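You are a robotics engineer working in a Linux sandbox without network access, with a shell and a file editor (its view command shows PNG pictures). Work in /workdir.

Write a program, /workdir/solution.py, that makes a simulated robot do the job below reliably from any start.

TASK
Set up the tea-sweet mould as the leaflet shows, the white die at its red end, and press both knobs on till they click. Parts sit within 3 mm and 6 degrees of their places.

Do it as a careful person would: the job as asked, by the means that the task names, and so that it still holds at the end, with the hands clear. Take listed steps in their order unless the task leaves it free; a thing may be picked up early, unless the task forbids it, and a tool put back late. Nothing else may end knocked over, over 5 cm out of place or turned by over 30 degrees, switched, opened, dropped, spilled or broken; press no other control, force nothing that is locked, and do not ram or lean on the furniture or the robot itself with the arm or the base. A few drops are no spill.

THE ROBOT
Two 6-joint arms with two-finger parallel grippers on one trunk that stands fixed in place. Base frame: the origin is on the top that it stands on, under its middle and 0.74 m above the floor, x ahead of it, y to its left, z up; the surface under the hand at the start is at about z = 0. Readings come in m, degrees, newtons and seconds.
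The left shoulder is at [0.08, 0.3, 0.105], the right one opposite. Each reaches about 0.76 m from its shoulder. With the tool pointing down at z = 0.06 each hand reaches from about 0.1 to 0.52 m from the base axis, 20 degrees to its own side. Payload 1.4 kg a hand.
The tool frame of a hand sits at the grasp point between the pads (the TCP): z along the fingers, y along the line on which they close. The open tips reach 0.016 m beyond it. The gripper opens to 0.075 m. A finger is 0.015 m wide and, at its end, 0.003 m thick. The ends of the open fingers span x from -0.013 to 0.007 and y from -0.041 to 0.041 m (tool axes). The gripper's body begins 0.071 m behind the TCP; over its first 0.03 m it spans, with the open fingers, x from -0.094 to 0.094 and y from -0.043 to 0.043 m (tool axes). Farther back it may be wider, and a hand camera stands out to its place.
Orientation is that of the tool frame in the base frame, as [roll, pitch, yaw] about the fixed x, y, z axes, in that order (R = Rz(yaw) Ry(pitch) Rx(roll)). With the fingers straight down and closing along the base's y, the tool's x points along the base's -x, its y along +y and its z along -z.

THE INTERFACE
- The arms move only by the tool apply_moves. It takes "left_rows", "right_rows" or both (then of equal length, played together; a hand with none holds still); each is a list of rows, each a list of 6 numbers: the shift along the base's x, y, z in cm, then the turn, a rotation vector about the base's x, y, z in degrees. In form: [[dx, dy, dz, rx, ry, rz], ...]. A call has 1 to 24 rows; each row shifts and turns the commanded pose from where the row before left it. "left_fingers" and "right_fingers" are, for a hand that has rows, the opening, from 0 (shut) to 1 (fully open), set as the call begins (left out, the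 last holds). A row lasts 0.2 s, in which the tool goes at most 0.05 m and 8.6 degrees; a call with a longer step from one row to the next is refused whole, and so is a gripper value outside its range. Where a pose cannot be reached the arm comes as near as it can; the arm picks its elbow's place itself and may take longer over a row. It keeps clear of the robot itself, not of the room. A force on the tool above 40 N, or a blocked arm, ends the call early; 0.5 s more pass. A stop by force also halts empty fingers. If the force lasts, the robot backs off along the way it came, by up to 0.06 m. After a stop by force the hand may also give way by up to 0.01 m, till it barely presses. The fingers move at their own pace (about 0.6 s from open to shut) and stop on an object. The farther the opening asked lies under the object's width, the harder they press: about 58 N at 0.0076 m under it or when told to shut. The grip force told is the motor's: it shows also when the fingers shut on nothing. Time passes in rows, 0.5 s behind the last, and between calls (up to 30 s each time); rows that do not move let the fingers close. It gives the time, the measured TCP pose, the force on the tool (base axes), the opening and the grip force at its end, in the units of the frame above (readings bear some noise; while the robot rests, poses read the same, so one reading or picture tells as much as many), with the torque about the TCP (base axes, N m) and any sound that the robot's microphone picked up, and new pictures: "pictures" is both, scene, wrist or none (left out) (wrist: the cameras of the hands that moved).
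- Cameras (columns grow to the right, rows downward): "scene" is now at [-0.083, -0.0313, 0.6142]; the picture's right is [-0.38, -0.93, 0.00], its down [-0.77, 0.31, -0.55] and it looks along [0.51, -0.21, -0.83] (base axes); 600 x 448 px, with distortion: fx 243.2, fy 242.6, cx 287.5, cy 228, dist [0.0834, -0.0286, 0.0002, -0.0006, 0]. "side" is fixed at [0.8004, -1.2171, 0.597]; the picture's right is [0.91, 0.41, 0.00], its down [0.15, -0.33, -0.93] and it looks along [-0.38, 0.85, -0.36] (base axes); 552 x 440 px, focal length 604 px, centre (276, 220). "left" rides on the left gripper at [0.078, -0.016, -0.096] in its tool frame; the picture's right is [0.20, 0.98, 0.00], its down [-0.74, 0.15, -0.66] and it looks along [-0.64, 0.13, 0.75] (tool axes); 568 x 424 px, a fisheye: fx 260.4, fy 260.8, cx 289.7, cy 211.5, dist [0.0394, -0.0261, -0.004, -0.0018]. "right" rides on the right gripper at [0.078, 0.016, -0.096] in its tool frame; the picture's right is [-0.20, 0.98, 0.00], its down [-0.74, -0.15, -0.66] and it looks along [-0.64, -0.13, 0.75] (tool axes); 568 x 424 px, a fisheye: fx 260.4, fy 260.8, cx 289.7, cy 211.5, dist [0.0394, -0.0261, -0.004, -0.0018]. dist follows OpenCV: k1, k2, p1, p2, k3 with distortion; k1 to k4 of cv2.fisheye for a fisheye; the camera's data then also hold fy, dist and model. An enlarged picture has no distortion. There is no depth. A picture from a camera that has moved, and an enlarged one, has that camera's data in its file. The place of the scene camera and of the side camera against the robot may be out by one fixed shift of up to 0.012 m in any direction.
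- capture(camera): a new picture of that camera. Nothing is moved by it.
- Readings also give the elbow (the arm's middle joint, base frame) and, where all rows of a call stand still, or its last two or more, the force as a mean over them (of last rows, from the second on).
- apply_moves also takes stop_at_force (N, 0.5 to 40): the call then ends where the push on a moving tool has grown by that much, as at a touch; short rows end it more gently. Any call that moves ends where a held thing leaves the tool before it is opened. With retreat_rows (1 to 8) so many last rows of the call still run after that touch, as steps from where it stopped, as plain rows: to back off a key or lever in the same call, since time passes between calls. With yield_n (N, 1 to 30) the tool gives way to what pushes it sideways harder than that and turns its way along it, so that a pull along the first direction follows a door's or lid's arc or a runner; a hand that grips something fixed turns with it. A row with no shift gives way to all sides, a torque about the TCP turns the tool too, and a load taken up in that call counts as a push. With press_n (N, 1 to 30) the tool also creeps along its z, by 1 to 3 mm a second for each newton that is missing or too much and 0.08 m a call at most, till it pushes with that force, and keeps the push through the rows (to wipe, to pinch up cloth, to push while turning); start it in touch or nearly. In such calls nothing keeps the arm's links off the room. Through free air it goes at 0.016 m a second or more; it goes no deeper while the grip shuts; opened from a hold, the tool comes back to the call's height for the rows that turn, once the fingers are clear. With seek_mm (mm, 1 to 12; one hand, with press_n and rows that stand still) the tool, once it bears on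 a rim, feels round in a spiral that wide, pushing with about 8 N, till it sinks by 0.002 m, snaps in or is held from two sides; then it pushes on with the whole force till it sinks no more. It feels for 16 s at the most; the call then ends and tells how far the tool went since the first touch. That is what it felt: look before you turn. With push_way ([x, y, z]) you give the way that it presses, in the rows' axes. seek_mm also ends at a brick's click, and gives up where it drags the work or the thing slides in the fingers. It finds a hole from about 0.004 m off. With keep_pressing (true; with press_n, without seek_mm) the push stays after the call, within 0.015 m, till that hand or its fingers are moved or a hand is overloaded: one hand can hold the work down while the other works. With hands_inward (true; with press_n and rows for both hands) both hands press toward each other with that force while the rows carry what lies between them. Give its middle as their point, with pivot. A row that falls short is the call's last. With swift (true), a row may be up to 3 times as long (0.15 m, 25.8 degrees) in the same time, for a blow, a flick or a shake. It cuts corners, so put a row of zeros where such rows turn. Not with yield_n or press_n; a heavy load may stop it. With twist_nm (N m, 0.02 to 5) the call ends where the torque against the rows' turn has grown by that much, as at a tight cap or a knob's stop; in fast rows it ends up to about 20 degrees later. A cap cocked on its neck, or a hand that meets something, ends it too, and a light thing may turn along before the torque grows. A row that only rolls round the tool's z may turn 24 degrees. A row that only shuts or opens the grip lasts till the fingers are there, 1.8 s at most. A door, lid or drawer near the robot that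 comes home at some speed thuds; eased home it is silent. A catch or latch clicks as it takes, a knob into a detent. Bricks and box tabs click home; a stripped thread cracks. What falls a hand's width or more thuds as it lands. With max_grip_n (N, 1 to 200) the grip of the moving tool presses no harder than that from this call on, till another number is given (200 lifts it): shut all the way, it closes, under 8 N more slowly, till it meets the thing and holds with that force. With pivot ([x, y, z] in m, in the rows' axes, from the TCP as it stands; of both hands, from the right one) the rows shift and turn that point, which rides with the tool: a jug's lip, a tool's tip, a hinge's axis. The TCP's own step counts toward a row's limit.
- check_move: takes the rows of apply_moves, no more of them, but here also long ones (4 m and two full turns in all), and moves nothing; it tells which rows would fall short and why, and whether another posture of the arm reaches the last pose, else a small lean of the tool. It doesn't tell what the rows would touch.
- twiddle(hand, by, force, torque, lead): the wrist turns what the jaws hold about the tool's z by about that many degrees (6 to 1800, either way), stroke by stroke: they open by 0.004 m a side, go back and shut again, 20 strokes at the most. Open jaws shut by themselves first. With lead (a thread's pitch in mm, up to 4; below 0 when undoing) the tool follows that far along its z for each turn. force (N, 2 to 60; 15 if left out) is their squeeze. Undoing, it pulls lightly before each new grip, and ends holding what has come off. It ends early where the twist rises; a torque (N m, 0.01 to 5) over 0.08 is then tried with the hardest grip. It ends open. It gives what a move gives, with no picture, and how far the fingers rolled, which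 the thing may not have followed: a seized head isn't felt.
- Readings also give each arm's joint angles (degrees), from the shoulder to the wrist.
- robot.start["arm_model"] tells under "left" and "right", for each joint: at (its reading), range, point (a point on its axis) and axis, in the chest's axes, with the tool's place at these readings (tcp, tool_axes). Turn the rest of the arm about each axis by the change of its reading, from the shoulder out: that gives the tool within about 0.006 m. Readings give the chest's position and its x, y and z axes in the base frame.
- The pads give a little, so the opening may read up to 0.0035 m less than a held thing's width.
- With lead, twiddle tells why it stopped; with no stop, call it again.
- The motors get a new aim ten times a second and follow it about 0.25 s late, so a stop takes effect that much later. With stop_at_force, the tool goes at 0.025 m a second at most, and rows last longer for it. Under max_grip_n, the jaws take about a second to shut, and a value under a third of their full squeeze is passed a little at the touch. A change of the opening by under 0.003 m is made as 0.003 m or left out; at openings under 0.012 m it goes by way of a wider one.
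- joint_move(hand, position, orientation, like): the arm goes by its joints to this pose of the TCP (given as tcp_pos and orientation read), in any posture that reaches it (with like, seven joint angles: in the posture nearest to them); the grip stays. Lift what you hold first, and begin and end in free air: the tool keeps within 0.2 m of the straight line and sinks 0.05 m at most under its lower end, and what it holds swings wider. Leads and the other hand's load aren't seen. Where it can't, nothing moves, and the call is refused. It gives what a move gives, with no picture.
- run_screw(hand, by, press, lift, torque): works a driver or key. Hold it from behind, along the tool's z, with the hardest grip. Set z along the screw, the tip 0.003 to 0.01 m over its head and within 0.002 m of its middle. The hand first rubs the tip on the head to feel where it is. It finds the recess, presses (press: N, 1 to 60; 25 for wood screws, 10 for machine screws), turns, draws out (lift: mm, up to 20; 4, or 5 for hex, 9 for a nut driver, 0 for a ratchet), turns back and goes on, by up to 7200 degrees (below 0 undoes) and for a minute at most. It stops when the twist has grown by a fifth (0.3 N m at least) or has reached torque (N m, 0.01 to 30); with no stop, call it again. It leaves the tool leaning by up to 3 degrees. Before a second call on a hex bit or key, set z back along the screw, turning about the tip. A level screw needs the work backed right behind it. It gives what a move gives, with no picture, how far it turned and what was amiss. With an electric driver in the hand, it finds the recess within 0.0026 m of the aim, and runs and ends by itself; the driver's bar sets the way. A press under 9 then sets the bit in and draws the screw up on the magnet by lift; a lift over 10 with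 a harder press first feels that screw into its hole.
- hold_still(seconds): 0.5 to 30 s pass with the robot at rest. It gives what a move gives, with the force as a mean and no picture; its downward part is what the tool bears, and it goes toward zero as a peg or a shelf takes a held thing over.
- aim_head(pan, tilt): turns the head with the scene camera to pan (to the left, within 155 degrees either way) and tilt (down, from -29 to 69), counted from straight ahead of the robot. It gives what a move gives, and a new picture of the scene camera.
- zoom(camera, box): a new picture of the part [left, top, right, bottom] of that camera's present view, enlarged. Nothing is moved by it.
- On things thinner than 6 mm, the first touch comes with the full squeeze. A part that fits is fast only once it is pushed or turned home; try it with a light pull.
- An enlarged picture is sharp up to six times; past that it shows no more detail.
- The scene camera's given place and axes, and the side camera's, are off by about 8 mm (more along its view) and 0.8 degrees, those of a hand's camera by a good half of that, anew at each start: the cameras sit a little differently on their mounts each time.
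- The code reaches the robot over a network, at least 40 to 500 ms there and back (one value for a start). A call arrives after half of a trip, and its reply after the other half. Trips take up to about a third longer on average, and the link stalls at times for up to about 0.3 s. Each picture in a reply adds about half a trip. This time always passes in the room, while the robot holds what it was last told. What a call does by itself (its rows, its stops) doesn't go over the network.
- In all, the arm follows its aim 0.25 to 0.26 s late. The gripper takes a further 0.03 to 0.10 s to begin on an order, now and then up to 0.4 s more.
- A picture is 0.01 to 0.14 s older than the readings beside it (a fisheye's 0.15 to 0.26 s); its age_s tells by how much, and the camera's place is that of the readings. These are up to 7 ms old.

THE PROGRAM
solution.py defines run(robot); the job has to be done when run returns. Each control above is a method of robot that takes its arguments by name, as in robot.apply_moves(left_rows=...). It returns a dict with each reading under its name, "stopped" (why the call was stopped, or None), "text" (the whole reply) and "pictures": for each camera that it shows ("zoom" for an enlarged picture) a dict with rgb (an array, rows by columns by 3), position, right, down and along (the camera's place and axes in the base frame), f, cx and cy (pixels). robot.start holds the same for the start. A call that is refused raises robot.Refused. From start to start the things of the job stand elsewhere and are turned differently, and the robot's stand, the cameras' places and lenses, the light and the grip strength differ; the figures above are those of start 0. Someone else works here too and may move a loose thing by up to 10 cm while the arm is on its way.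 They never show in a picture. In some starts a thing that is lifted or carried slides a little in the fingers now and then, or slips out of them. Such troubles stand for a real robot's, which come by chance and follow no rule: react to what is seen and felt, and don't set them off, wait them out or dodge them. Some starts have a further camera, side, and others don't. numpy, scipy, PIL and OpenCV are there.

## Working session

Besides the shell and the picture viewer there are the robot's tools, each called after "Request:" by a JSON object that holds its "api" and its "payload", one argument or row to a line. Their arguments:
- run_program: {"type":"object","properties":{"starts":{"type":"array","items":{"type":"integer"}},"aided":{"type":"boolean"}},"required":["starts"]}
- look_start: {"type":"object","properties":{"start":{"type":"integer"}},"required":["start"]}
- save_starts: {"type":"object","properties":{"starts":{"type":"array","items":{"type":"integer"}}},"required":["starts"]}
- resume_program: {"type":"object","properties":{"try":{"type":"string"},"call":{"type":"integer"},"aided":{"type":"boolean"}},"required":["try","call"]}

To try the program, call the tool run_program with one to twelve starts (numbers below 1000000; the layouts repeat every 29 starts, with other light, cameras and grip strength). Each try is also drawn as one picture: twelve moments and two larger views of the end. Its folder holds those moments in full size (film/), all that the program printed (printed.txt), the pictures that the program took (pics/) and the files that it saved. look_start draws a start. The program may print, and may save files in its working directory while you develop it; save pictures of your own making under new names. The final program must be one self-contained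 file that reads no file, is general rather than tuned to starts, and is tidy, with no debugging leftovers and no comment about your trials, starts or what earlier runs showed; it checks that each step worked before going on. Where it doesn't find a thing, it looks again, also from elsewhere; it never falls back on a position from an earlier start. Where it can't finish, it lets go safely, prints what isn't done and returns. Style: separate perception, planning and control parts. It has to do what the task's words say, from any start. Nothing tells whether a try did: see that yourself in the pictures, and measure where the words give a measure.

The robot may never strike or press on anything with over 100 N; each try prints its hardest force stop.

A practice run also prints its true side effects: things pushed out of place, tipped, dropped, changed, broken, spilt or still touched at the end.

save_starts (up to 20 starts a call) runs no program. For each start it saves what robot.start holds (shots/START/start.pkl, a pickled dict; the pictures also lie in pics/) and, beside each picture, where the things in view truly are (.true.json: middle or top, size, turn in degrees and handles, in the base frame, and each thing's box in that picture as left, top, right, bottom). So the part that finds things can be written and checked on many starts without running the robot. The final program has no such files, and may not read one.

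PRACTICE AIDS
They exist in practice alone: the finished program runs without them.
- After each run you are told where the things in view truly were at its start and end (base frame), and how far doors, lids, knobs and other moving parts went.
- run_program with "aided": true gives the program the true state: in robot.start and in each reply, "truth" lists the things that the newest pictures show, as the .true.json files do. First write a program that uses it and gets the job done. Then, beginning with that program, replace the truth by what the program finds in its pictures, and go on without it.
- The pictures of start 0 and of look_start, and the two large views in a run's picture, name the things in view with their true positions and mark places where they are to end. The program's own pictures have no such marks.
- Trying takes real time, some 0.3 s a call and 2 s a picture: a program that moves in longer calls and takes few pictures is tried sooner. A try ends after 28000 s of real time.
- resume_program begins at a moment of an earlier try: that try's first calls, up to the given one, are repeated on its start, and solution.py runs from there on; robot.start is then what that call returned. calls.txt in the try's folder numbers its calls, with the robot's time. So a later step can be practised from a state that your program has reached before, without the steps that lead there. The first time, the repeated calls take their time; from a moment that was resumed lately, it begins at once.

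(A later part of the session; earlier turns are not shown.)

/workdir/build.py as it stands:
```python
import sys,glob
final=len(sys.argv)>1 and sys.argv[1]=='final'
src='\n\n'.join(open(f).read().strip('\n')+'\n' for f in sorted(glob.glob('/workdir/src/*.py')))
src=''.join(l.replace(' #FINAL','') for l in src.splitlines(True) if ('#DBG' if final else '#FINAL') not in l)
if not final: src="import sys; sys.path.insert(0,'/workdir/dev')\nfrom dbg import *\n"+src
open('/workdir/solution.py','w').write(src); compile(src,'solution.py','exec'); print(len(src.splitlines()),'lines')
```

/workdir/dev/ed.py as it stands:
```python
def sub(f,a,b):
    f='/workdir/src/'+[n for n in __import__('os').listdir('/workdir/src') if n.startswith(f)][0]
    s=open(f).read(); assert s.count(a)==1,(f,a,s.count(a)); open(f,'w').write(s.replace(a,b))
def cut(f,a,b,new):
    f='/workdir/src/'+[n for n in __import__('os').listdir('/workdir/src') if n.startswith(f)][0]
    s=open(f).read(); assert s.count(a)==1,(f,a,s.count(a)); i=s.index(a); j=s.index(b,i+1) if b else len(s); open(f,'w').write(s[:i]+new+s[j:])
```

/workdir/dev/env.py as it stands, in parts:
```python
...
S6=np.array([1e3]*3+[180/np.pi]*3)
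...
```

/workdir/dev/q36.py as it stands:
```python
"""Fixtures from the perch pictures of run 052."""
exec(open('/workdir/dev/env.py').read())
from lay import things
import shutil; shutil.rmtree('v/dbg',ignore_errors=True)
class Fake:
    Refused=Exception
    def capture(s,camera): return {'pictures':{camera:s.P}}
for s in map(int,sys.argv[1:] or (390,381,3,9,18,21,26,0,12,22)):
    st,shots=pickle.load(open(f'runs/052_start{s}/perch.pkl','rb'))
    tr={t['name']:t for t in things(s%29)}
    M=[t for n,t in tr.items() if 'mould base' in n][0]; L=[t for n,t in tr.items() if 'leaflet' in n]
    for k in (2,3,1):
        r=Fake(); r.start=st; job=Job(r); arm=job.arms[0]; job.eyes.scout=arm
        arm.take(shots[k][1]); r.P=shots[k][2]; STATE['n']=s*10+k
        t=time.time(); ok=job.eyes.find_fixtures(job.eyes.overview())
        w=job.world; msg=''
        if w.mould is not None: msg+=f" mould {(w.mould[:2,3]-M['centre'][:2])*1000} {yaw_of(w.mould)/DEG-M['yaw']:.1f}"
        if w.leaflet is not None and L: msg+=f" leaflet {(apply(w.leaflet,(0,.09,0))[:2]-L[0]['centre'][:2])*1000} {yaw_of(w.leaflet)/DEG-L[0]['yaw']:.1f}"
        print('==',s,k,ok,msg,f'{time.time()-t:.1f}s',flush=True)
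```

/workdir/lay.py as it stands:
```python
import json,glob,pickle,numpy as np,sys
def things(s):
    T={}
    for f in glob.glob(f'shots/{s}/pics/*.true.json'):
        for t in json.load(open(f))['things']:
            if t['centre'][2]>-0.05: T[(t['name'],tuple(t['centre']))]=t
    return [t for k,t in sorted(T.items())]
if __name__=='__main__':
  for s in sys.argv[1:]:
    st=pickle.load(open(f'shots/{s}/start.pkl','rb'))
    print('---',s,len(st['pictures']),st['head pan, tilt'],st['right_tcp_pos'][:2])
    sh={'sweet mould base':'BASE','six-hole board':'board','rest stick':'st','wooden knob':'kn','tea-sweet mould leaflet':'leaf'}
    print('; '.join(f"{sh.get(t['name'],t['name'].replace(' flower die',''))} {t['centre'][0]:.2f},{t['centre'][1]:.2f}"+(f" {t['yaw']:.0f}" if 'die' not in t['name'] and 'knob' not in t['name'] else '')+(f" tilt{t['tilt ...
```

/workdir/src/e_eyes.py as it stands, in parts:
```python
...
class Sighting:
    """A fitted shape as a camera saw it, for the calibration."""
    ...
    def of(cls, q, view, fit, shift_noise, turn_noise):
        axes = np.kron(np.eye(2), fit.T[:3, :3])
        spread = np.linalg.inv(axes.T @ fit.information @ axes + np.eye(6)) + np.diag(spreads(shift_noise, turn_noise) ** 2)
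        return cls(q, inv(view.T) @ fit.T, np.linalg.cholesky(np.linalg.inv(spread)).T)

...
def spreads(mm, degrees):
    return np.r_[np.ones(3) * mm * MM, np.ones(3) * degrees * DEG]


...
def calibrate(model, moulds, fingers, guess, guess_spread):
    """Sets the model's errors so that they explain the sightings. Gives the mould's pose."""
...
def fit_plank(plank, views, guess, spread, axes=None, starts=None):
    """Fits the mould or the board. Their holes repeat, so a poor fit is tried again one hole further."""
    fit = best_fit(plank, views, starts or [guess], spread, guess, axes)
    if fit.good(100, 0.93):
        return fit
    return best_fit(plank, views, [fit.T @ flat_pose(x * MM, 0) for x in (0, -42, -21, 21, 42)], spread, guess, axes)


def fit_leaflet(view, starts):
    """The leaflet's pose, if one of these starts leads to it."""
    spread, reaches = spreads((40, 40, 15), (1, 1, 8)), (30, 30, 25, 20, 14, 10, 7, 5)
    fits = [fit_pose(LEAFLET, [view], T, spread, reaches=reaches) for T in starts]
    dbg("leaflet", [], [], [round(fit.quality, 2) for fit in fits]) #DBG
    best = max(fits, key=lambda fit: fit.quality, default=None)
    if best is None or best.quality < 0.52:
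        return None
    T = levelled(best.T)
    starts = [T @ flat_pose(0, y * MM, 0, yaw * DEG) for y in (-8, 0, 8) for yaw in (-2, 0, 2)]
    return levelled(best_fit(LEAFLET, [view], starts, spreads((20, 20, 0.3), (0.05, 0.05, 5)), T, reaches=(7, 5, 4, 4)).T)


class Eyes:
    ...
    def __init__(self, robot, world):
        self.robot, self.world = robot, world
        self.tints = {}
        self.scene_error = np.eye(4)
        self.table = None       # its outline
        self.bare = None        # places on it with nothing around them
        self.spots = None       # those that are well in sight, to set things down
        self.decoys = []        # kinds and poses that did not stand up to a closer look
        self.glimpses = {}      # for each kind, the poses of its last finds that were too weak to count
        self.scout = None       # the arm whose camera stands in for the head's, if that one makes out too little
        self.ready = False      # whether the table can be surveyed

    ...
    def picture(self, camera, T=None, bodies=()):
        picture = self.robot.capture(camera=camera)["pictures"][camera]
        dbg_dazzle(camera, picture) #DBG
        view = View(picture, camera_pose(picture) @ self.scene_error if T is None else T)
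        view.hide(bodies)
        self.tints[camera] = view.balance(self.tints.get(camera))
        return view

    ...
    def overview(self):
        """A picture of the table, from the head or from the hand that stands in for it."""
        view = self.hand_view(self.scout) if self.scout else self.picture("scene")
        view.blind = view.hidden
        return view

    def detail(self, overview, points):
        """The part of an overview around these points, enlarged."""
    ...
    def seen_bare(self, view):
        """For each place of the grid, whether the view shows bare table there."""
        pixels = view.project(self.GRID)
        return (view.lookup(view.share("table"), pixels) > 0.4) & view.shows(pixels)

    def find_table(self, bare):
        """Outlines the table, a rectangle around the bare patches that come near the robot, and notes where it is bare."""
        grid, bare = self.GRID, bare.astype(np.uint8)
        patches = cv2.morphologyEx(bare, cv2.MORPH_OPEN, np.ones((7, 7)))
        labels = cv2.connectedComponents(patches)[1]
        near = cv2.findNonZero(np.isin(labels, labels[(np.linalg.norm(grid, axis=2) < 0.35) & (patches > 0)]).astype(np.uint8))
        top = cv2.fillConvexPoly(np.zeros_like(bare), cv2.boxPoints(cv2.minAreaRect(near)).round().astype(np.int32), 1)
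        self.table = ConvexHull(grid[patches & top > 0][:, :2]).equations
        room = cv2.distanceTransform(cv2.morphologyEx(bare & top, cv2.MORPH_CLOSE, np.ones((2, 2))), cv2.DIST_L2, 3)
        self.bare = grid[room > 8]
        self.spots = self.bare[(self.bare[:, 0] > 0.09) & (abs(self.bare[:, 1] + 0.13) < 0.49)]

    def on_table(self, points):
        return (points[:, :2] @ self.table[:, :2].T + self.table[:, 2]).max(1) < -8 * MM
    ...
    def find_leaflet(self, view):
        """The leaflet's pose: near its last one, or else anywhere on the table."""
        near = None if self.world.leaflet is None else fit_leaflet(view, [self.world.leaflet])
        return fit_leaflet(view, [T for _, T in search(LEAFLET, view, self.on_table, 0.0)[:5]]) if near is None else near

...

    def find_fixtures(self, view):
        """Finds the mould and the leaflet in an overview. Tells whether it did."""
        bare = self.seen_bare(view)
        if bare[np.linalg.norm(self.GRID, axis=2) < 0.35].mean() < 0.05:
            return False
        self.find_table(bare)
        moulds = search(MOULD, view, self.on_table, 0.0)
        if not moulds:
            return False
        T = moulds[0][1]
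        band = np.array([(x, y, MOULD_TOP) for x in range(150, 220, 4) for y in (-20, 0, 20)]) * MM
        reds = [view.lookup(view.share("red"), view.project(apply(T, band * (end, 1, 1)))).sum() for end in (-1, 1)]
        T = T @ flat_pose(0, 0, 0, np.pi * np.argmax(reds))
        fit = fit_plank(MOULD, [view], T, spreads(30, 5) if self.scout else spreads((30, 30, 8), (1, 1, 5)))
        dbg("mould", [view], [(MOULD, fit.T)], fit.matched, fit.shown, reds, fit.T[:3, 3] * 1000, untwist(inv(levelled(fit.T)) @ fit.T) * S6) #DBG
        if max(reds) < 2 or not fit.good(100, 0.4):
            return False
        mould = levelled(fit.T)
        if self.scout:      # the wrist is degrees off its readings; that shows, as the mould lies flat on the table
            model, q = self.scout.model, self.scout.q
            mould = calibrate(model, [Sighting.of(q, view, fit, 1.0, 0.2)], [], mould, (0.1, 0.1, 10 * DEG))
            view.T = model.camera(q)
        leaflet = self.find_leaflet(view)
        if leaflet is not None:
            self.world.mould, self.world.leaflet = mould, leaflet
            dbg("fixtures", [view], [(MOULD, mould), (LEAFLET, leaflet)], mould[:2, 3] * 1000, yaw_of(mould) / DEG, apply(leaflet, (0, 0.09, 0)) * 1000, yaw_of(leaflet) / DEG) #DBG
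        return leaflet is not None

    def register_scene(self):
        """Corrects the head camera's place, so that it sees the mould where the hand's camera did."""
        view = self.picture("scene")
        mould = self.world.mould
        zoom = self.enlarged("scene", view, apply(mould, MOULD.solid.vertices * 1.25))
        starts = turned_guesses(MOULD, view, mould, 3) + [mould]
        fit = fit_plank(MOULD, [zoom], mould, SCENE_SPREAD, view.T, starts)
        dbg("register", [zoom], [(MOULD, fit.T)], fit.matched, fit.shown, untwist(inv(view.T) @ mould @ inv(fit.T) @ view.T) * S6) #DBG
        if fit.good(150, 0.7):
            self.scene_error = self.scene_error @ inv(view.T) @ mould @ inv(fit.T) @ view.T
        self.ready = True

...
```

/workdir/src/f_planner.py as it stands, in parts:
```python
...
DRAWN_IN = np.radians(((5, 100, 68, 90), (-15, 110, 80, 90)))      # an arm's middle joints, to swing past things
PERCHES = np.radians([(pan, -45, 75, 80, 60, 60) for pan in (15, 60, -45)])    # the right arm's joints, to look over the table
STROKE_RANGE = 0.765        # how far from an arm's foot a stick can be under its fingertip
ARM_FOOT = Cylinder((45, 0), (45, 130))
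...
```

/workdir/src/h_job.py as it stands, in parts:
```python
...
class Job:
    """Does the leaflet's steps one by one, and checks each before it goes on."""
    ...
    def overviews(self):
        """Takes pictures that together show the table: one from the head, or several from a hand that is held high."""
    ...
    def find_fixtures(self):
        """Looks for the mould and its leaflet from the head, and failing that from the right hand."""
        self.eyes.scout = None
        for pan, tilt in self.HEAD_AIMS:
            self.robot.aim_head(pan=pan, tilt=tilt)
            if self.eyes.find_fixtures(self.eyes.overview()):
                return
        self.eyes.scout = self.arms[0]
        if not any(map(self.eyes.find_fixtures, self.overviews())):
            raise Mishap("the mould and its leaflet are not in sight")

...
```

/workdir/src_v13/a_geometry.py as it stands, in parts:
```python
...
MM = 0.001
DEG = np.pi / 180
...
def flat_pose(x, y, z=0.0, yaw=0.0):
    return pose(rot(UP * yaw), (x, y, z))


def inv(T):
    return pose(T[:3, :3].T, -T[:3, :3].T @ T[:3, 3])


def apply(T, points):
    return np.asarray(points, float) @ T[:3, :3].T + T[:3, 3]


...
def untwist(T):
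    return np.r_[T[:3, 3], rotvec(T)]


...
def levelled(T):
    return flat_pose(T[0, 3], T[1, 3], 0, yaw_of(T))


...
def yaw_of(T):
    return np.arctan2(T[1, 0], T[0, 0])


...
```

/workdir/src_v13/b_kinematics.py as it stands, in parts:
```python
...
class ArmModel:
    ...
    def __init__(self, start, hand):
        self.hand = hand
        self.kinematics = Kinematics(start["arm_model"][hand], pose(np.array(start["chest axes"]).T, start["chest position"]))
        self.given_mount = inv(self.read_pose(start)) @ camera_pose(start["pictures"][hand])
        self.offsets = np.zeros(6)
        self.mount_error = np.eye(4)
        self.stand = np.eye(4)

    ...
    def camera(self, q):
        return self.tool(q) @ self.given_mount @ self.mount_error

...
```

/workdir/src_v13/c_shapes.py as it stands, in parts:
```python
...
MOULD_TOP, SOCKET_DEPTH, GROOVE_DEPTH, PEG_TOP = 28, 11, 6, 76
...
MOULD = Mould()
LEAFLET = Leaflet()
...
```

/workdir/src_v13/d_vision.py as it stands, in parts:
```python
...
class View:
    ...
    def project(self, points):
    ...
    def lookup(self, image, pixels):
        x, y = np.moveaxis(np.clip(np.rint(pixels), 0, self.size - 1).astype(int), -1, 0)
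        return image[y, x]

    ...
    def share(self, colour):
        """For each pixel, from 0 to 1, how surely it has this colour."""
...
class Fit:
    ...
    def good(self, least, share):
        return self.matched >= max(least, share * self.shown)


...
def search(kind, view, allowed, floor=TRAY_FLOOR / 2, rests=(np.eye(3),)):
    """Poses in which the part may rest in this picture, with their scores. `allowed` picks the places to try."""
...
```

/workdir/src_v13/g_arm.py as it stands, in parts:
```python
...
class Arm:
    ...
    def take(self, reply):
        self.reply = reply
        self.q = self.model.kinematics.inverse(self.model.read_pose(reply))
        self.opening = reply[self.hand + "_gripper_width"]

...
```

```bash
cd /workdir; cat dev/ed.py; cat > /tmp/e.py <<'E'
from ed import *
cut('e_','    def find_fixtures(self, view):','    def register_scene(self):','''    def find_fixtures(self, view):
        """Finds the mould and the leaflet in the head's picture. Tells whether it did."""
        if not self.find_table(self.seen_bare(view)):
            return False
        fit = spot_mould(view, self.on_table, spreads((30, 30, 8), (1, 1, 5)))
        return fit is not None and fit.good(100, 0.4) and self.adopt_fixtures(levelled(fit.T), [view])

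    def scout_fixtures(self, views):
        """The same from a hand's pictures. Its wrist may be degrees off its readings, so the mould first calibrates it."""
        model, sightings = self.scout.model, []
        model.reset()
        for view in views:
            for pitch, roll in itertools.product(np.radians((0, -4, 4)), repeat=2):
                view.T = model.camera(view.q + (0, 0, 0, pitch, 0, roll))
                fit = spot_mould(view, lambda points: np.linalg.norm(points, axis=1) < 0.8, spreads(30, 5))
                if fit is not None and fit.good(200, 0.88):
                    sightings.append(Sighting.of(view.q, view, fit, 1.0, 0.2))
                    guess = levelled(fit.T)
                    break
        if not sightings:
            return False
        mould = calibrate(model, sightings, [], guess, (0.1, 0.1, 10 * DEG))
        for view in views:
            view.T = model.camera(view.q)
        return self.find_table(np.any([self.seen_bare(view) for view in views], axis=0)) and self.adopt_fixtures(mould, views)

    def adopt_fixtures(self, mould, views):
        """Notes the mould's pose, and the leaflet's, if one of these views shows that."""
        for view in views:
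            leaflet = self.find_leaflet(view)
            if leaflet is not None:
                self.world.mould, self.world.leaflet = mould, leaflet
                dbg("fixtures", [view], [(MOULD, mould), (LEAFLET, leaflet)], mould[:2, 3] * 1000, yaw_of(mould) / DEG, apply(leaflet, (0, 0.09, 0)) * 1000, yaw_of(leaflet) / DEG) #DBG
                return True
        return False

''')
sub('e_','''def fit_leaflet(view, starts):''','''def spot_mould(view, allowed, spread):
    """The fit of the mould, wherever it lies in this picture, or None. Its red end tells which way round it is."""
    moulds = search(MOULD, view, allowed, 0.0)
    if not moulds:
        return None
    T = moulds[0][1]
    band = np.array([(x, y, MOULD_TOP) for x in range(150, 220, 4) for y in (-20, 0, 20)]) * MM
    reds = [view.lookup(view.share("red"), view.project(apply(T, band * (end, 1, 1)))).sum() for end in (-1, 1)]
    fit = fit_plank(MOULD, [view], T @ flat_pose(0, 0, 0, np.pi * np.argmax(reds)), spread)
    dbg("mould", [view], [(MOULD, fit.T)], fit.matched, fit.shown, reds, fit.T[:3, 3] * 1000, untwist(inv(levelled(fit.T)) @ fit.T) * S6) #DBG
    return fit if max(reds) >= 2 else None


def fit_leaflet(view, starts):''')
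cut('e_','    def find_table(self, bare):','        top = cv2.fillConvexPoly','''    def find_table(self, bare):
        """Outlines the table, a rectangle around the bare patches that come near the robot, and notes where it is bare.

        Tells whether enough of it was seen.
        """
        grid, bare = self.GRID, bare.astype(np.uint8)
        patches = cv2.morphologyEx(bare, cv2.MORPH_OPEN, np.ones((7, 7)))
        labels = cv2.connectedComponents(patches)[1]
        seeds = labels[(np.linalg.norm(grid, axis=2) < 0.35) & (patches > 0)]
        if len(seeds) < 300:
            return False
        near = cv2.findNonZero(np.isin(labels, seeds).astype(np.uint8))
''')
sub('e_','''(abs(self.bare[:, 1] + 0.13) < 0.49)]
''','''(abs(self.bare[:, 1] + 0.13) < 0.49)]
        return True
''')
sub('e_','''        view.blind = view.hidden
        return view

    def detail(''','''        view.blind, view.q = view.hidden, self.scout and self.scout.q
        return view

    def detail(''')
sub('d_','''        self.table = None
        self._odds''','''        self.table = None       # its colour
        self.q = None           # the joints of the arm that bears the camera
        self._odds''')
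sub('b_','''        self.offsets = np.zeros(6)
        self.mount_error''','''        self.reset()

    def reset(self):
        self.offsets = np.zeros(6)
        self.mount_error''')
E
cd dev; PYTHONPATH=.:$PYTHONPATH python /tmp/e.py; cd ..; python - <<'E'
s=open('dev/q36.py').read()
a=s.index('    for k in (2,3,1):')
s=s[:a]+'''    if 1:
        r=Fake(); r.start=st; job=Job(r); arm=job.arms[0]; job.eyes.scout=arm; views=[]; STATE['n']=s
        for k in (2,3,1,0):
            arm.take(shots[k][1]); r.P=shots[k][2]; views.append(job.eyes.overview())
        t=time.time(); ok=job.eyes.scout_fixtures(views)
        w=job.world; msg=''
        if w.mould is not None: msg+=f" mould {(w.mould[:2,3]-M['centre'][:2])*1000} {yaw_of(w.mould)/DEG-M['yaw']:.1f}"
        if w.leaflet is not None and L: msg+=f" leaflet {(apply(w.leaflet,(0,.09,0))[:2]-L[0]['centre'][:2])*1000} {yaw_of(w.leaflet)/DEG-L[0]['yaw']:.1f}"
        print('==',s,ok,msg,np.degrees(arm.model.offsets),f'{time.time()-t:.1f}s',flush=True)
'''
open('dev/q36.py','w').write(s)
E
python dev/q36.py 2>&1 | cut -c1-170
```

```text
def sub(f,a,b):
    f='/workdir/src/'+[n for n in __import__('os').listdir('/workdir/src') if n.startswith(f)][0]
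    s=open(f).read(); assert s.count(a)==1,(f,a,s.count(a)); open(f,'w').write(s.replace(a,b))
def cut(f,a,b,new):
    f='/workdir/src/'+[n for n in __import__('os').listdir('/workdir/src') if n.startswith(f)][0]
    s=open(f).read(); assert s.count(a)==1,(f,a,s.count(a)); i=s.index(a); j=s.index(b,i+1) if b else len(s); open(f,'w').write(s[:i]+new+s[j:])
[390 0s] mould: 384 391 [0.93960154, 9.68297] [ 242.04 -130.25   -7.03] [ 0.    0.   -7.03 -6.43  1.89  0.11]
[390 0s] mould: 225 366 [1.1948076, 11.743206] [ 243.16 -164.38  -16.22] [  0.     0.   -16.22  12.72  -1.77   0.2 ]
[390 0s] mould: 391 402 [1.1348046, 12.677146] [ 262.37 -161.     -7.01] [ 0.    0.   -7.01 -3.49 -1.58 -0.05]
[390 0s] leaflet: [0.85, 0.19]
[390 0s] fixtures: [ 290.98 -137.39] -89.61 [ 607.22 -126.26    0.  ] -89.48
== 390 True  mould [4.98 2.61] 1.4 leaflet [ 1.22 10.74] 1.5 [-0.    0.03  0.04 -2.63 -0.24 -5.73] 3.2s
[381 0s] mould: 365 402 [1.0764692, 12.944345] [ 341.05 -167.56  -20.42] [  0.     0.   -20.42  -2.89   3.2    0.08]
[381 0s] mould: 200 243 [0.07139713, 0.98649883] [ 340.82 -189.92  -20.92] [  0.     0.   -20.92  -3.73   1.07   0.03]
[381 0s] mould: 201 243 [0.04740803, 14.811351] [ 364.02 -182.8    -9.93] [ 0.    0.   -9.93 -1.89 -0.92 -0.02]
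[381 0s] mould: 200 243 [0.54218626, 15.091238] [ 316.63 -195.76  -30.6 ] [  0.     0.   -30.6   -5.64   3.11   0.15]
[381 0s] mould: 200 243 [0.057261135, 0.96671474] [ 366.22 -164.48   -5.29] [ 0.    0.   -5.29  0.14  1.29 -0.  ]
[381 0s] mould: 200 243 [0.05311683, 3.4513288] [ 389.08 -158.01    6.96] [ 0.    0.    6.96  2.01 -1.02  0.02]
[381 0s] mould: 200 243 [0.27533868, 14.38599] [ 342.69 -169.84  -16.63] [  0.     0.   -16.63  -1.81   3.5    0.06]
[381 0s] mould: 200 243 [0.5352492, 11.636026] [ 314.8  -215.99  -34.11] [  0.     0.   -34.11  -7.44   0.83   0.05]
[381 0s] mould: 184 364 [0.045625556, 0.65656775] [ 237.62 -120.34  -10.5 ] [  0.     0.   -10.5   -7.44   3.29   0.21]
[381 0s] mould: 141 285 [0.05657098, 0.7946718] [ 251.77 -184.59  -17.45] [  0.     0.   -17.45  -7.35   6.07   0.39]
[381 0s] mould: 161 176 [0.92908436, 3.445825e-06] [ 360.37 -141.37  -10.24] [  0.     0.   -10.24  -0.13  -3.88  -0.  ]
[381 0s] mould: 181 305 [1.1186672, 0.6928117] [ 445.73 -251.91  -22.81] [  0.     0.   -22.81   1.91   1.26  -0.02]
[381 0s] mould: 165 260 [1.2140443, 0.49889022] [ 423.96 -186.6    -9.98] [ 0.    0.   -9.98 -1.33 -0.9  -0.01]
[381 0s] mould: 158 262 [1.6118779, 0.5514743] [ 453.11 -212.01    1.56] [ 0.    0.    1.56 -1.76  0.64  0.01]
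[381 0s] mould: 146 218 [1.5850579, 0.51478845] [ 418.23 -200.16   -3.34] [ 0.    0.   -3.34 -0.18 -0.52 -0.  ]
[381 0s] mould: 158 218 [1.330496, 0.33127582] [ 429.99 -162.24    8.92] [ 0.    0.    8.92 -4.05 -0.85 -0.03]
[381 0s] mould: 158 301 [0.8188807, 0.49358928] [ 405.28 -231.32  -16.84] [  0.     0.   -16.84   5.66   3.3   -0.16]
[381 0s] mould: 154 287 [0.501689, 0.8636418] [ 404.38 -248.15  -23.21] [  0.     0.   -23.21  -7.16  -6.21  -0.39]
[381 0s] mould: 130 259 [0.6189127, 0.58596694] [ 387.39 -180.75  -17.59] [  0.     0.   -17.59  -0.09   2.25   0.  ]
[381 0s] mould: 155 291 [0.05881372, 0.28243366] [ -45.36 -686.74  -16.52] [  0.     0.   -16.52  -2.05   3.59   0.06]
[381 0s] mould: 152 307 [0.21564998, 8.9337107e-07] [ -55.04 -716.6    -9.63] [ 0.    0.   -9.63  1.57 -2.16  0.03]
[381 0s] mould: 155 289 [0.09260711, 0.0038920273] [ -41.67 -619.65  -22.81] [  0.     0.   -22.81  -0.75  -2.54  -0.02]
[381 0s] mould: 132 278 [0.06589377, 1.2473946e-05] [ -19.39 -676.55    7.05] [ 0.    0.    7.05  0.13  1.56 -0.  ]
[381 0s] mould: 186 340 [0.057560004, 0.5491204] [ -11.27 -799.23  -11.27] [  0.     0.   -11.27  -1.5    3.4    0.04]
[381 0s] mould: 155 293 [0.21777345, 9.1144966e-07] [   0.14 -624.66    1.12] [ 0.    0.    1.12 -9.49 -0.47 -0.04]
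[381 0s] mould: 152 287 [0.06796875, 0.007075265] [ -71.1  -627.87  -13.37] [  0.     0.   -13.37   2.06  -4.15   0.07]
[381 0s] mould: 150 297 [0.044604257, 0.6487027] [ -30.27 -681.43   12.87] [ 0.    0.   12.87  4.74 -0.32  0.01]
[381 0s] mould: 172 301 [0.057576366, 8.46596e-07] [ -50.97 -668.67  -44.41] [  0.     0.   -44.41   9.94   6.83  -0.59]
[381 0s] leaflet: [0.84, 0.35]
[381 0s] fixtures: [ 372.58 -165.57] -45.44 [583.27  64.55   0.  ] -45.09
== 381 True  mould [3.58 0.43] -0.4 leaflet [ 4.27 -8.45] -0.1 [-0.   -0.08 -0.18 -2.37  0.25 -2.47] 10.2s
[3 0s] mould: 390 412 [1.2171327, 12.70533] [ 366.37 -224.89  -12.95] [  0.     0.   -12.95  -5.08  -2.5   -0.11]
[3 0s] mould: 147 207 [0.03299512, 0.77292293] [ 350.18 -181.49   -9.44] [ 0.    0.   -9.44 -3.43 -2.65 -0.08]
[3 0s] mould: 152 158 [0.556994, 14.933073] [ 408.64 -203.98   10.64] [ 0.    0.   10.64 -1.8  -6.02 -0.09]
[3 0s] mould: 152 282 [0.41230267, 0.40839195] [ 245.53 -105.32    5.56] [ 0.    0.    5.56 -9.88 -3.45 -0.3 ]
[3 0s] mould: 184 279 [0.40193886, 0.41845286] [ 318.4  -106.22    1.38] [ 0.    0.    1.38  0.55 -3.74  0.02]
[3 0s] mould: 152 158 [0.04019363, 0.9569754] [ 432.6  -180.39   28.86] [ 0.    0.   28.86  1.92 -6.41  0.11]
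[3 0s] mould: 172 246 [0.03895116, 1.1792073] [ 331.54 -138.27  -12.49] [  0.     0.   -12.49  -0.55   1.82   0.01]
[3 0s] mould: 152 297 [0.34889293, 0.37480807] [ 234.92 -126.21    6.9 ] [ 0.    0.    6.9   8.27  5.99 -0.43]
[3 0s] mould: 163 279 [0.074005835, 0.58456993] [ 267.82 -147.34    6.98] [ 0.    0.    6.98 -4.96  1.69  0.07]
[3 0s] mould: 155 273 [0.29294378, 0.42253783] [ 217.43 -138.95   26.4 ] [ 0.    0.   26.4   6.01 -0.88  0.05]
[3 0s] mould: 183 268 [0.91267854, 2.7303178e-05] [ 371.08 -232.9   -43.67] [  0.     0.   -43.67  -2.43   9.2    0.2 ]
[3 0s] mould: 203 267 [0.970924, 1.2772783e-05] [ 362.25 -253.59  -41.45] [  0.     0.   -41.45   5.01   2.68  -0.12]
[3 0s] mould: 196 311 [1.346321, 0.07062337] [ 400.93 -241.21  -33.79] [  0.     0.   -33.79  -2.62   4.67   0.11]
[3 0s] mould: 208 223 [1.1042751, 2.6248512e-05] [ 365.62 -212.87  -18.13] [  0.     0.   -18.13   3.07   1.43  -0.04]
[3 0s] mould: 208 223 [1.0280979, 2.7976123e-05] [ 363.12 -236.29  -24.47] [  0.     0.   -24.47   5.45   3.79  -0.18]
[3 0s] mould: 221 310 [1.4750191, 5.207761e-06] [ 432.03 -249.16  -13.78] [  0.     0.   -13.78  -0.35   2.04   0.01]
[3 0s] mould: 212 311 [1.0040275, 7.032655e-06] [ 362.86 -254.04  -47.66] [  0.     0.   -47.66   1.18   9.61  -0.1 ]
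[3 0s] mould: 121 227 [1.185197, 1.7316104e-05] [ 308.97 -228.8    27.44] [ 0.    0.   27.44 -0.94 -2.35 -0.02]
[3 0s] mould: 150 293 [1.0604321, 0.073135726] [ 367.51 -217.51  -12.02] [  0.     0.   -12.02  -0.17   0.85   0.  ]
[3 0s] mould: 140 224 [1.8867046, 5.71387e-06] [-191.46 -711.18  -16.37] [  0.     0.   -16.37  -5.     0.61   0.03]
[3 0s] mould: 122 199 [0.12034564, 0.95368224] [ -55.47 -691.26   14.71] [ 0.    0.   14.71  6.    0.6  -0.03]
[3 0s] mould: 139 224 [3.2613156, 0.32974064] [-104.62 -783.85   -2.69] [ 0.    0.   -2.69 -0.59 -1.22 -0.01]
[3 0s] mould: 139 216 [0.8900295, 0.26367322] [ -43.61 -726.51    6.11] [ 0.    0.    6.11  2.49  1.95 -0.04]
[3 0s] mould: 129 208 [0.96602476, 0.10147067] [-125.26 -689.6    11.22] [ 0.    0.   11.22  3.31 -0.43  0.01]
[3 0s] mould: 182 275 [0.7509087, 0.87838] [-104.54 -777.86   -3.77] [ 0.    0.   -3.77  3.02 -0.32  0.01]
[3 0s] mould: 135 201 [2.4606445, 5.3947497e-06] [-119.83 -645.62    7.12] [ 0.    0.    7.12 -5.55 -3.17 -0.15]
[3 0s] leaflet: [0.81, 0.25]
[3 0s] fixtures: [ 379.86 -188.14] -43.33 [612.16  45.22   0.  ] -41.91
== 3 True  mould [21.86 -3.14] 0.7 leaflet [15.16 -4.78] 1.1 [-0.   -0.1  -0.13 -4.41 -0.59  4.13] 8.2s
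[9 0s] mould: 385 412 [1.0731126, 13.520249] [ 363.43 -169.67  -20.28] [  0.     0.   -20.28  -2.34   4.12   0.08]
[9 0s] mould: 208 219 [0.951734, 13.7213955] [ 356.75 -180.15  -28.36] [  0.     0.   -28.36  -4.04   3.45   0.12]
[9 0s] mould: 180 280 [1.2913891, 0.7311233] [ 438.81 -223.49   -7.3 ] [ 0.    0.   -7.3  -0.48  6.18  0.03]
[9 0s] mould: 174 237 [1.0402312, 0.6901356] [ 405.11 -207.16  -15.21] [  0.     0.   -15.21   1.34   1.33  -0.02]
[9 0s] mould: 171 236 [0.8220355, 0.50013185] [ 414.13 -170.49   -0.66] [ 0.    0.   -0.66 -2.69 -3.37 -0.08]
[9 0s] mould: 168 237 [0.866324, 0.5050817] [ 440.84 -196.58   12.13] [ 0.    0.   12.13 -3.63 -1.84 -0.06]
[9 0s] mould: 181 193 [1.0100551, 0.43870983] [ 408.62 -185.82    2.8 ] [ 0.    0.    2.8  -1.01  2.18  0.02]
[9 0s] mould: 173 236 [0.79676306, 0.5769206] [ 447.08 -179.85   17.38] [ 0.    0.   17.38 -4.78 -0.43 -0.02]
[9 0s] mould: 166 236 [1.2671584, 0.56926346] [ 376.48 -178.94  -27.2 ] [  0.     0.   -27.2    0.62  -2.34   0.01]
[9 0s] mould: 175 237 [1.1140091, 0.70681155] [ 369.91 -197.23  -30.68] [  0.     0.   -30.68   3.26  -1.89   0.05]
[9 0s] mould: 181 193 [0.89060974, 0.46670073] [ 352.24 -128.11   -7.11] [ 0.    0.   -7.11 -0.96 -9.27 -0.08]
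[9 0s] mould: 155 270 [0.363889, 0.7914733] [  54.48 -759.89  -14.04] [  0.     0.   -14.04   2.18   0.05  -0.  ]
[9 0s] mould: 179 321 [0.19459623, 0.49823388] [  10.21 -773.42   -5.66] [ 0.    0.   -5.66 -5.18 -3.97 -0.18]
[9 0s] mould: 179 311 [0.4014184, 1.0299299e-06] [  -6.56 -626.42  -11.35] [  0.     0.   -11.35  -2.43  -2.2   -0.05]
[9 0s] mould: 179 314 [0.54578316, 0.8188095] [  22.77 -741.19   -3.63] [ 0.    0.   -3.63 -1.28 -0.95 -0.01]
[9 0s] mould: 188 316 [0.5896375, 0.5315844] [  -4.25 -730.08   16.8 ] [ 0.    0.   16.8  -3.17  1.52  0.04]
[9 0s] mould: 175 316 [0.44434768, 0.7782642] [  35.59 -679.99  -10.29] [  0.     0.   -10.29   5.48  -3.46   0.17]
[9 0s] mould: 184 303 [0.675905, 0.071796566] [ -17.28 -634.79    1.22] [ 0.    0.    1.22 -4.71  1.89  0.08]
[9 0s] mould: 156 296 [0.48095772, 0.8839435] [ -31.77 -684.32    9.76] [ 0.    0.    9.76 -1.65 -0.01 -0.  ]
[9 0s] mould: 184 328 [0.3192855, 0.670952] [   8.2  -636.62  -25.05] [  0.     0.   -25.05  -5.65  -2.85  -0.14]
[9 0s] leaflet: [0.81, 0.16]
[9 0s] fixtures: [ 384.8  -185.98] -48.41 [616.78   4.76   0.  ] -45.93
== 9 True  mould [ 3.8  -5.98] 0.6 leaflet [-1.22 -6.24] 0.1 [ 0.   -0.19 -0.17 -1.2   1.9  -2.39] 7.9s
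[18 0s] mould: 392 402 [1.2681681, 12.610895] [ 386.68 -178.63    2.31] [ 0.    0.    2.31 -0.04 -3.16 -0.  ]
[18 0s] mould: 131 236 [0.070442565, 0.6353418] [358.68 -44.86   7.48] [ 0.    0.    7.48  3.74  0.37 -0.01]
[18 0s] mould: 221 276 [1.2249413, 0.043327913] [ 394.81 -221.27  -17.14] [  0.     0.   -17.14   2.68   4.94  -0.12]
[18 0s] mould: 219 234 [1.0702355, 7.1775676e-06] [ 359.24 -212.47  -23.79] [  0.     0.   -23.79   5.05   4.58  -0.2 ]
[18 0s] mould: 222 276 [0.91232336, 5.7561083e-06] [ 397.98 -201.93  -10.86] [  0.     0.   -10.86   0.55   2.47  -0.01]
[18 0s] mould: 219 234 [0.8532619, 6.992841e-06] [ 397.57 -200.32   -2.22] [ 0.    0.   -2.22  0.86  5.72 -0.04]
[18 0s] mould: 209 277 [0.94630015, 5.0393965e-06] [ 423.73 -247.3    -2.29] [ 0.    0.   -2.29  2.63  4.03 -0.09]
[18 0s] mould: 219 234 [0.7163134, 6.0613675e-06] [ 401.54 -179.7     5.58] [ 0.    0.    5.58 -1.42  3.26  0.04]
[18 0s] mould: 222 276 [1.0613693, 5.7340585e-06] [ 359.2  -212.08  -32.16] [  0.     0.   -32.16   4.55   1.54  -0.06]
[18 0s] mould: 239 365 [1.1132679, 0.72715485] [ 419.18 -287.04  -33.34] [  0.     0.   -33.34   6.36   3.16  -0.18]
[18 0s] mould: 206 277 [0.997345, 4.7971284e-06] [ 365.   -194.01  -28.3 ] [  0.     0.   -28.3    2.16   3.12  -0.06]
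[18 0s] mould: 134 191 [0.07919484, 6.106416e-06] [-150.77 -726.79   12.12] [ 0.    0.   12.12  7.56  0.35 -0.02]
[18 0s] mould: 133 200 [0.05883796, 0.86205935] [ -65.19 -728.71  -10.48] [  0.     0.   -10.48   2.29  -2.84   0.06]
[18 0s] mould: 101 187 [0.08138317, 9.320083e-06] [-112.17 -699.63    6.58] [ 0.    0.    6.58  1.16 -0.07  0.  ]
[18 0s] mould: 134 190 [0.2650564, 9.332665e-06] [-174.73 -703.83    6.48] [ 0.    0.    6.48  7.48 -0.79  0.05]
[18 0s] mould: 159 230 [0.09350755, 0.036475066] [-144.88 -785.73  -14.88] [  0.     0.   -14.88  -4.19   2.     0.07]
[18 0s] mould: 107 192 [0.31478775, 3.3186739e-06] [-182.95 -621.34    4.77] [ 0.    0.    4.77  2.85  1.71 -0.04]
[18 0s] leaflet: [0.72, 0.3]
[18 0s] fixtures: [ 371.61 -166.39] -45.38 [594.88  22.02   0.  ] -48.95
== 18 True  mould [ 6.61 -5.39] -1.4 leaflet [  8.88 -11.98] -1.9 [ 0.   -0.02 -0.09 -0.14 -0.4   3.35] 5.6s
[21 0s] mould: 395 412 [1.2440735, 13.470403] [ 381.2  -178.27  -11.16] [  0.     0.   -11.16  -2.45  -0.91  -0.02]
[21 0s] mould: 135 209 [0.14568518, 0.9076893] [ 393.63 -123.69  -31.77] [  0.     0.   -31.77  -0.37  -2.52  -0.01]
[21 0s] mould: 138 209 [0.14697263, 0.9995286] [ 399.85 -106.28  -25.75] [  0.     0.   -25.75   1.06  -1.26   0.01]
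[21 0s] mould: 115 156 [0.14254645, 0.80312014] [ 443.88 -126.5     5.98] [ 0.    0.    5.98  5.24  0.87 -0.04]
[21 0s] mould: 166 326 [0.047254983, 1.1049335] [294.61 -25.74 -14.86] [  0.     0.   -14.86  -0.88   5.91   0.05]
[21 0s] mould: 209 334 [1.2489928, 0.6672667] [ 458.52 -251.08  -18.55] [  0.     0.   -18.55   2.79   4.86  -0.12]
[21 0s] mould: 186 246 [0.81127363, 0.10515452] [ 392.56 -213.85  -30.65] [  0.     0.   -30.65   4.56   5.06  -0.2 ]
[21 0s] mould: 200 290 [1.1612269, 0.42491388] [ 430.42 -203.39  -16.14] [  0.     0.   -16.14   0.29   0.74  -0.  ]
[21 0s] mould: 162 245 [0.8964723, 1.317437e-05] [ 421.75 -198.28    3.44] [ 0.    0.    3.44  0.54 -6.72  0.03]
[21 0s] mould: 181 245 [0.817255, 0.09179938] [ 422.46 -220.35   -7.01] [ 0.    0.   -7.01  2.73  0.72 -0.02]
[21 0s] mould: 188 203 [1.2202234, 1.1741264e-05] [ 401.78 -152.68    4.46] [ 0.    0.    4.46 -1.81  0.38  0.01]
[21 0s] mould: 175 288 [1.1702893, 0.52404606] [ 392.07 -215.72  -35.42] [  0.     0.   -35.42   5.31   5.53  -0.26]
[21 0s] mould: 151 328 [0.96809, 0.7461539] [ 413.84 -263.71    1.8 ] [ 0.    0.    1.8   1.75 -2.64  0.04]
[21 0s] mould: 190 288 [1.0344404, 0.10551569] [ 394.98 -194.22  -33.99] [  0.     0.   -33.99   1.84  -2.59   0.04]
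[21 0s] mould: 139 242 [0.060786005, 0.1462321] [ -54.4  -757.19  -14.27] [  0.     0.   -14.27   3.47  -1.36   0.04]
[21 0s] mould: 146 260 [0.45606154, 6.1696364e-06] [-190.31 -770.04  -29.45] [  0.     0.   -29.45  -0.85   0.55   0.  ]
[21 0s] mould: 150 241 [0.057513986, 0.51280504] [ -50.99 -721.92  -29.44] [  0.     0.   -29.44  -4.62  -4.22  -0.17]
[21 0s] mould: 133 221 [0.23403181, 6.3282637e-06] [-112.24 -680.48   16.04] [ 0.    0.   16.04  5.45 -2.85  0.14]
[21 0s] mould: 142 234 [0.15116593, 4.5461984e-06] [ -68.86 -696.65   -9.21] [ 0.    0.   -9.21 11.   -0.05  0.  ]
[21 0s] mould: 148 255 [0.05419834, 0.43875176] [ -67.98 -759.05  -27.43] [  0.     0.   -27.43 -12.6   -3.32  -0.37]
[21 0s] mould: 163 274 [0.27926913, 0.003972102] [-118.96 -758.48  -14.09] [  0.     0.   -14.09  -7.77   5.89   0.4 ]
[21 0s] mould: 132 235 [0.043963518, 0.82414335] [ -28.81 -704.87  -14.18] [  0.     0.   -14.18  -6.58  -5.44  -0.31]
[21 0s] leaflet: [0.83, 0.16]
[21 0s] fixtures: [ 389.36 -161.61] -42.35 [583.94  60.24   0.  ] -44.49
== 21 True  mould [2.36 3.39] 2.7 leaflet [-9.06  9.24] 1.5 [-0.   -0.07 -0.14 -2.1  -0.28  1.75] 7.6s
[26 0s] mould: 394 402 [1.484634, 13.09626] [ 369.58 -171.09   -1.83] [ 0.    0.   -1.83 -0.46 -0.57 -0.  ]
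[26 0s] mould: 90 234 [0.026905283, 0.83324397] [313.13 -83.47  27.83] [ 0.    0.   27.83  3.93  2.64 -0.09]
[26 0s] mould: 135 284 [0.049552362, 0.6244351] [328.66 -43.51 -12.16] [  0.     0.   -12.16   2.     7.92  -0.14]
[26 0s] mould: 105 162 [0.045380894, 0.38616875] [ 430.34 -127.39   10.45] [ 0.    0.   10.45  3.68 -3.85  0.12]
[26 0s] mould: 214 299 [1.0817413, 0.29571652] [ 418.93 -234.85   -8.32] [ 0.    0.   -8.32  2.28  3.6  -0.07]
[26 0s] mould: 185 256 [0.9815354, 0.060872957] [ 380.24 -218.6    -9.91] [ 0.    0.   -9.91  3.71 -6.81  0.22]
[26 0s] mould: 216 299 [1.0401199, 0.11789665] [ 421.8  -217.03   -2.84] [ 0.    0.   -2.84  0.33  1.05 -0.  ]
[26 0s] mould: 182 256 [0.99011624, 0.10480643] [ 417.44 -208.46   12.61] [ 0.    0.   12.61 -0.34 -5.69 -0.02]
[26 0s] mould: 202 214 [1.1381744, 4.7432076e-07] [ 390.19 -202.45   -2.83] [ 0.    0.   -2.83  2.09  6.31 -0.12]
[26 0s] mould: 177 257 [0.98225963, 0.19590673] [ 426.89 -193.22   14.76] [ 0.    0.   14.76 -2.3   1.53  0.03]
[26 0s] mould: 190 256 [1.1879284, 0.11623641] [ 355.46 -193.65  -25.12] [  0.     0.   -25.12   3.41  -1.03   0.03]
[26 0s] mould: 220 299 [0.7399494, 0.6604057] [ 381.62 -243.4   -29.99] [  0.     0.   -29.99   6.27   2.72  -0.15]
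[26 0s] mould: 217 299 [1.3428677, 0.21212518] [ 387.37 -207.56  -19.77] [  0.     0.   -19.77   2.43  -2.06   0.04]
[26 0s] mould: 121 214 [0.027510837, 4.3499944e-07] [ -58.05 -729.25    9.86] [ 0.    0.    9.86 -0.72 -0.37 -0.  ]
[26 0s] mould: 137 225 [0.19412212, 4.7022252e-07] [-171.7  -714.16    0.59] [ 0.    0.    0.59  5.17 -0.57  0.03]
[26 0s] mould: 128 207 [0.29193544, 6.803579e-07] [-131.46 -614.97  -12.38] [  0.     0.   -12.38   0.86   8.    -0.06]
[26 0s] mould: 138 225 [0.030718217, 1.3091006] [ -81.05 -754.82   -4.11] [ 0.    0.   -4.11 -0.43 -1.13 -0.  ]
[26 0s] mould: 126 214 [0.04613627, 4.976728e-07] [ -43.21 -695.82    8.28] [ 0.    0.    8.28 -1.01 -1.38 -0.01]
[26 0s] mould: 127 214 [0.0249516, 1.0618391] [-110.8  -675.33    3.69] [ 0.    0.    3.69  0.71  1.26 -0.01]
[26 0s] mould: 141 215 [0.02990718, 1.2692864] [-116.5  -729.81   11.65] [ 0.    0.   11.65 -2.81 -0.35 -0.01]
[26 0s] mould: 122 198 [0.02941911, 4.6908468e-07] [ -74.03 -629.92    7.7 ] [ 0.    0.    7.7  -1.26  0.98  0.01]
[26 0s] leaflet: [0.85, 0.17]
[26 0s] fixtures: [ 369.55 -166.44] -47.23 [574.26  46.27   0.  ] -41.65
== 26 True  mould [-1.45  4.56] 1.8 leaflet [-8.74  7.27] 1.4 [ 0.   -0.02 -0.03 -0.43 -0.11  0.7 ] 7.1s
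[0 0s] mould: 397 400 [1.1604056, 10.704567] [ 265.94 -132.18    8.84] [ 0.    0.    8.84  0.08  2.36 -0.  ]
[0 0s] mould: 373 381 [1.2263175, 11.261171] [ 261.24 -137.25    7.71] [ 0.    0.    7.71 -0.52  2.17  0.01]
[0 0s] leaflet: [0.85, 0.27]
[0 0s] fixtures: [ 264.67 -149.6 ] -94.08 [ 614.25 -143.24    0.  ] -89.82
== 0 True  mould [-5.33  0.4 ] -0.1 [ 0.    0.1   0.16  1.57  0.75 -1.5 ] 1.8s
[12 0s] mould: 385 391 [1.2338188, 14.26342] [ 276.64 -117.01   11.55] [ 0.    0.   11.55  0.04  3.03 -0.  ]
[12 0s] mould: 361 374 [1.3207175, 12.532759] [ 272.18 -122.56    8.74] [ 0.    0.    8.74 -0.5   2.69  0.01]
[12 0s] leaflet: [0.86, 0.28]
[12 0s] fixtures: [ 275.51 -136.95] -87.87 [ 586.9  -119.22    0.  ] -92.57
== 12 True  mould [-9.49 -3.95] 0.1 leaflet [-12.1   -3.22] -0.6 [ 0.    0.13  0.2   1.8   1.   -1.84] 2.4s
[22 0s] mould: 368 383 [1.0946057, 14.564363] [ 283.61 -100.9    21.09] [ 0.    0.   21.09  1.47  3.47 -0.04]
[22 0s] mould: 307 342 [0.8481673, 16.574892] [ 280.11 -100.17   23.01] [ 0.    0.   23.01  0.38  4.53 -0.02]
[22 0s] leaflet: [0.85, 0.28]
[22 0s] fixtures: [ 278.77 -125.12] -88.56 [ 598.75 -117.46    0.  ] -88.53
== 22 True  mould [-19.23  -3.12] 0.4 [ 0.02  0.23  0.35  2.83  1.97 -0.19] 2.3s
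```

```bash
cd /workdir; cat > /tmp/e.py <<'E'
from ed import *
sub('f_','''PERCHES = np.radians([(pan, -45, 75, 80, 60, 60) for pan in (15, 60, -45)])    # the right arm's joints, to look over the table
''','''PERCHES = np.radians(((30, -30, 90, 65, 75, 60), (45, -30, 90, 78, 60, 60),        # the right arm's joints, to look over
                      (-5, -30, 90, 78, 60, 60), (-40, -30, 90, 78, 60, 60)))      # the table from high up
''')
sub('h_','''        if not any(map(self.eyes.find_fixtures, self.overviews())):''','''        if not self.eyes.scout_fixtures(list(self.overviews())):''')
E
cd dev; PYTHONPATH=.:$PYTHONPATH python /tmp/e.py; cd ..; grep -n "scene" src/[e-h]*.py | cut -c1-150; grep -n "def dbg_dazzle" -A8 dev/dbg.py; grep -n "def dbg_enough" -A5 dev/dbg.py; echo 7 > dev/stop.txt; echo dazzle > dev/drop.txt; python build.py
```

```text
src/e_eyes.py:136:        self.scene_error = np.eye(4)
src/e_eyes.py:150:        view = View(picture, camera_pose(picture) @ self.scene_error if T is None else T)
src/e_eyes.py:178:        view = self.hand_view(self.scout) if self.scout else self.picture("scene")
src/e_eyes.py:184:        view = self.enlarged(self.scout.hand if self.scout else "scene", overview, points)
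src/e_eyes.py:301:    def register_scene(self):
src/e_eyes.py:303:        view = self.picture("scene")
src/e_eyes.py:305:        zoom = self.enlarged("scene", view, apply(mould, MOULD.solid.vertices * 1.25))
src/e_eyes.py:310:            self.scene_error = self.scene_error @ inv(view.T) @ mould @ inv(fit.T) @ view.T
src/h_job.py:77:        self.eyes.register_scene()
137:def dbg_dazzle(camera,picture):
138-    if camera=='scene' and 'dazzle' in _names(): picture['rgb']=np.clip(picture['rgb']*2.1,0,255).astype(np.uint8)
117:def dbg_enough(left):
118-    f='/workdir/dev/stop.txt'; t=open(f).read().strip() if os.path.exists(f) else ''
119-    return bool(t) and len(left)<=int(t)
120-def dbg_peek(job,arm,tag,name='stick'):
121-    """With dev/peek.txt: pictures and truth of a part at this moment."""
122-    if not os.path.exists('/workdir/dev/peek.txt'): return
2606 lines
```

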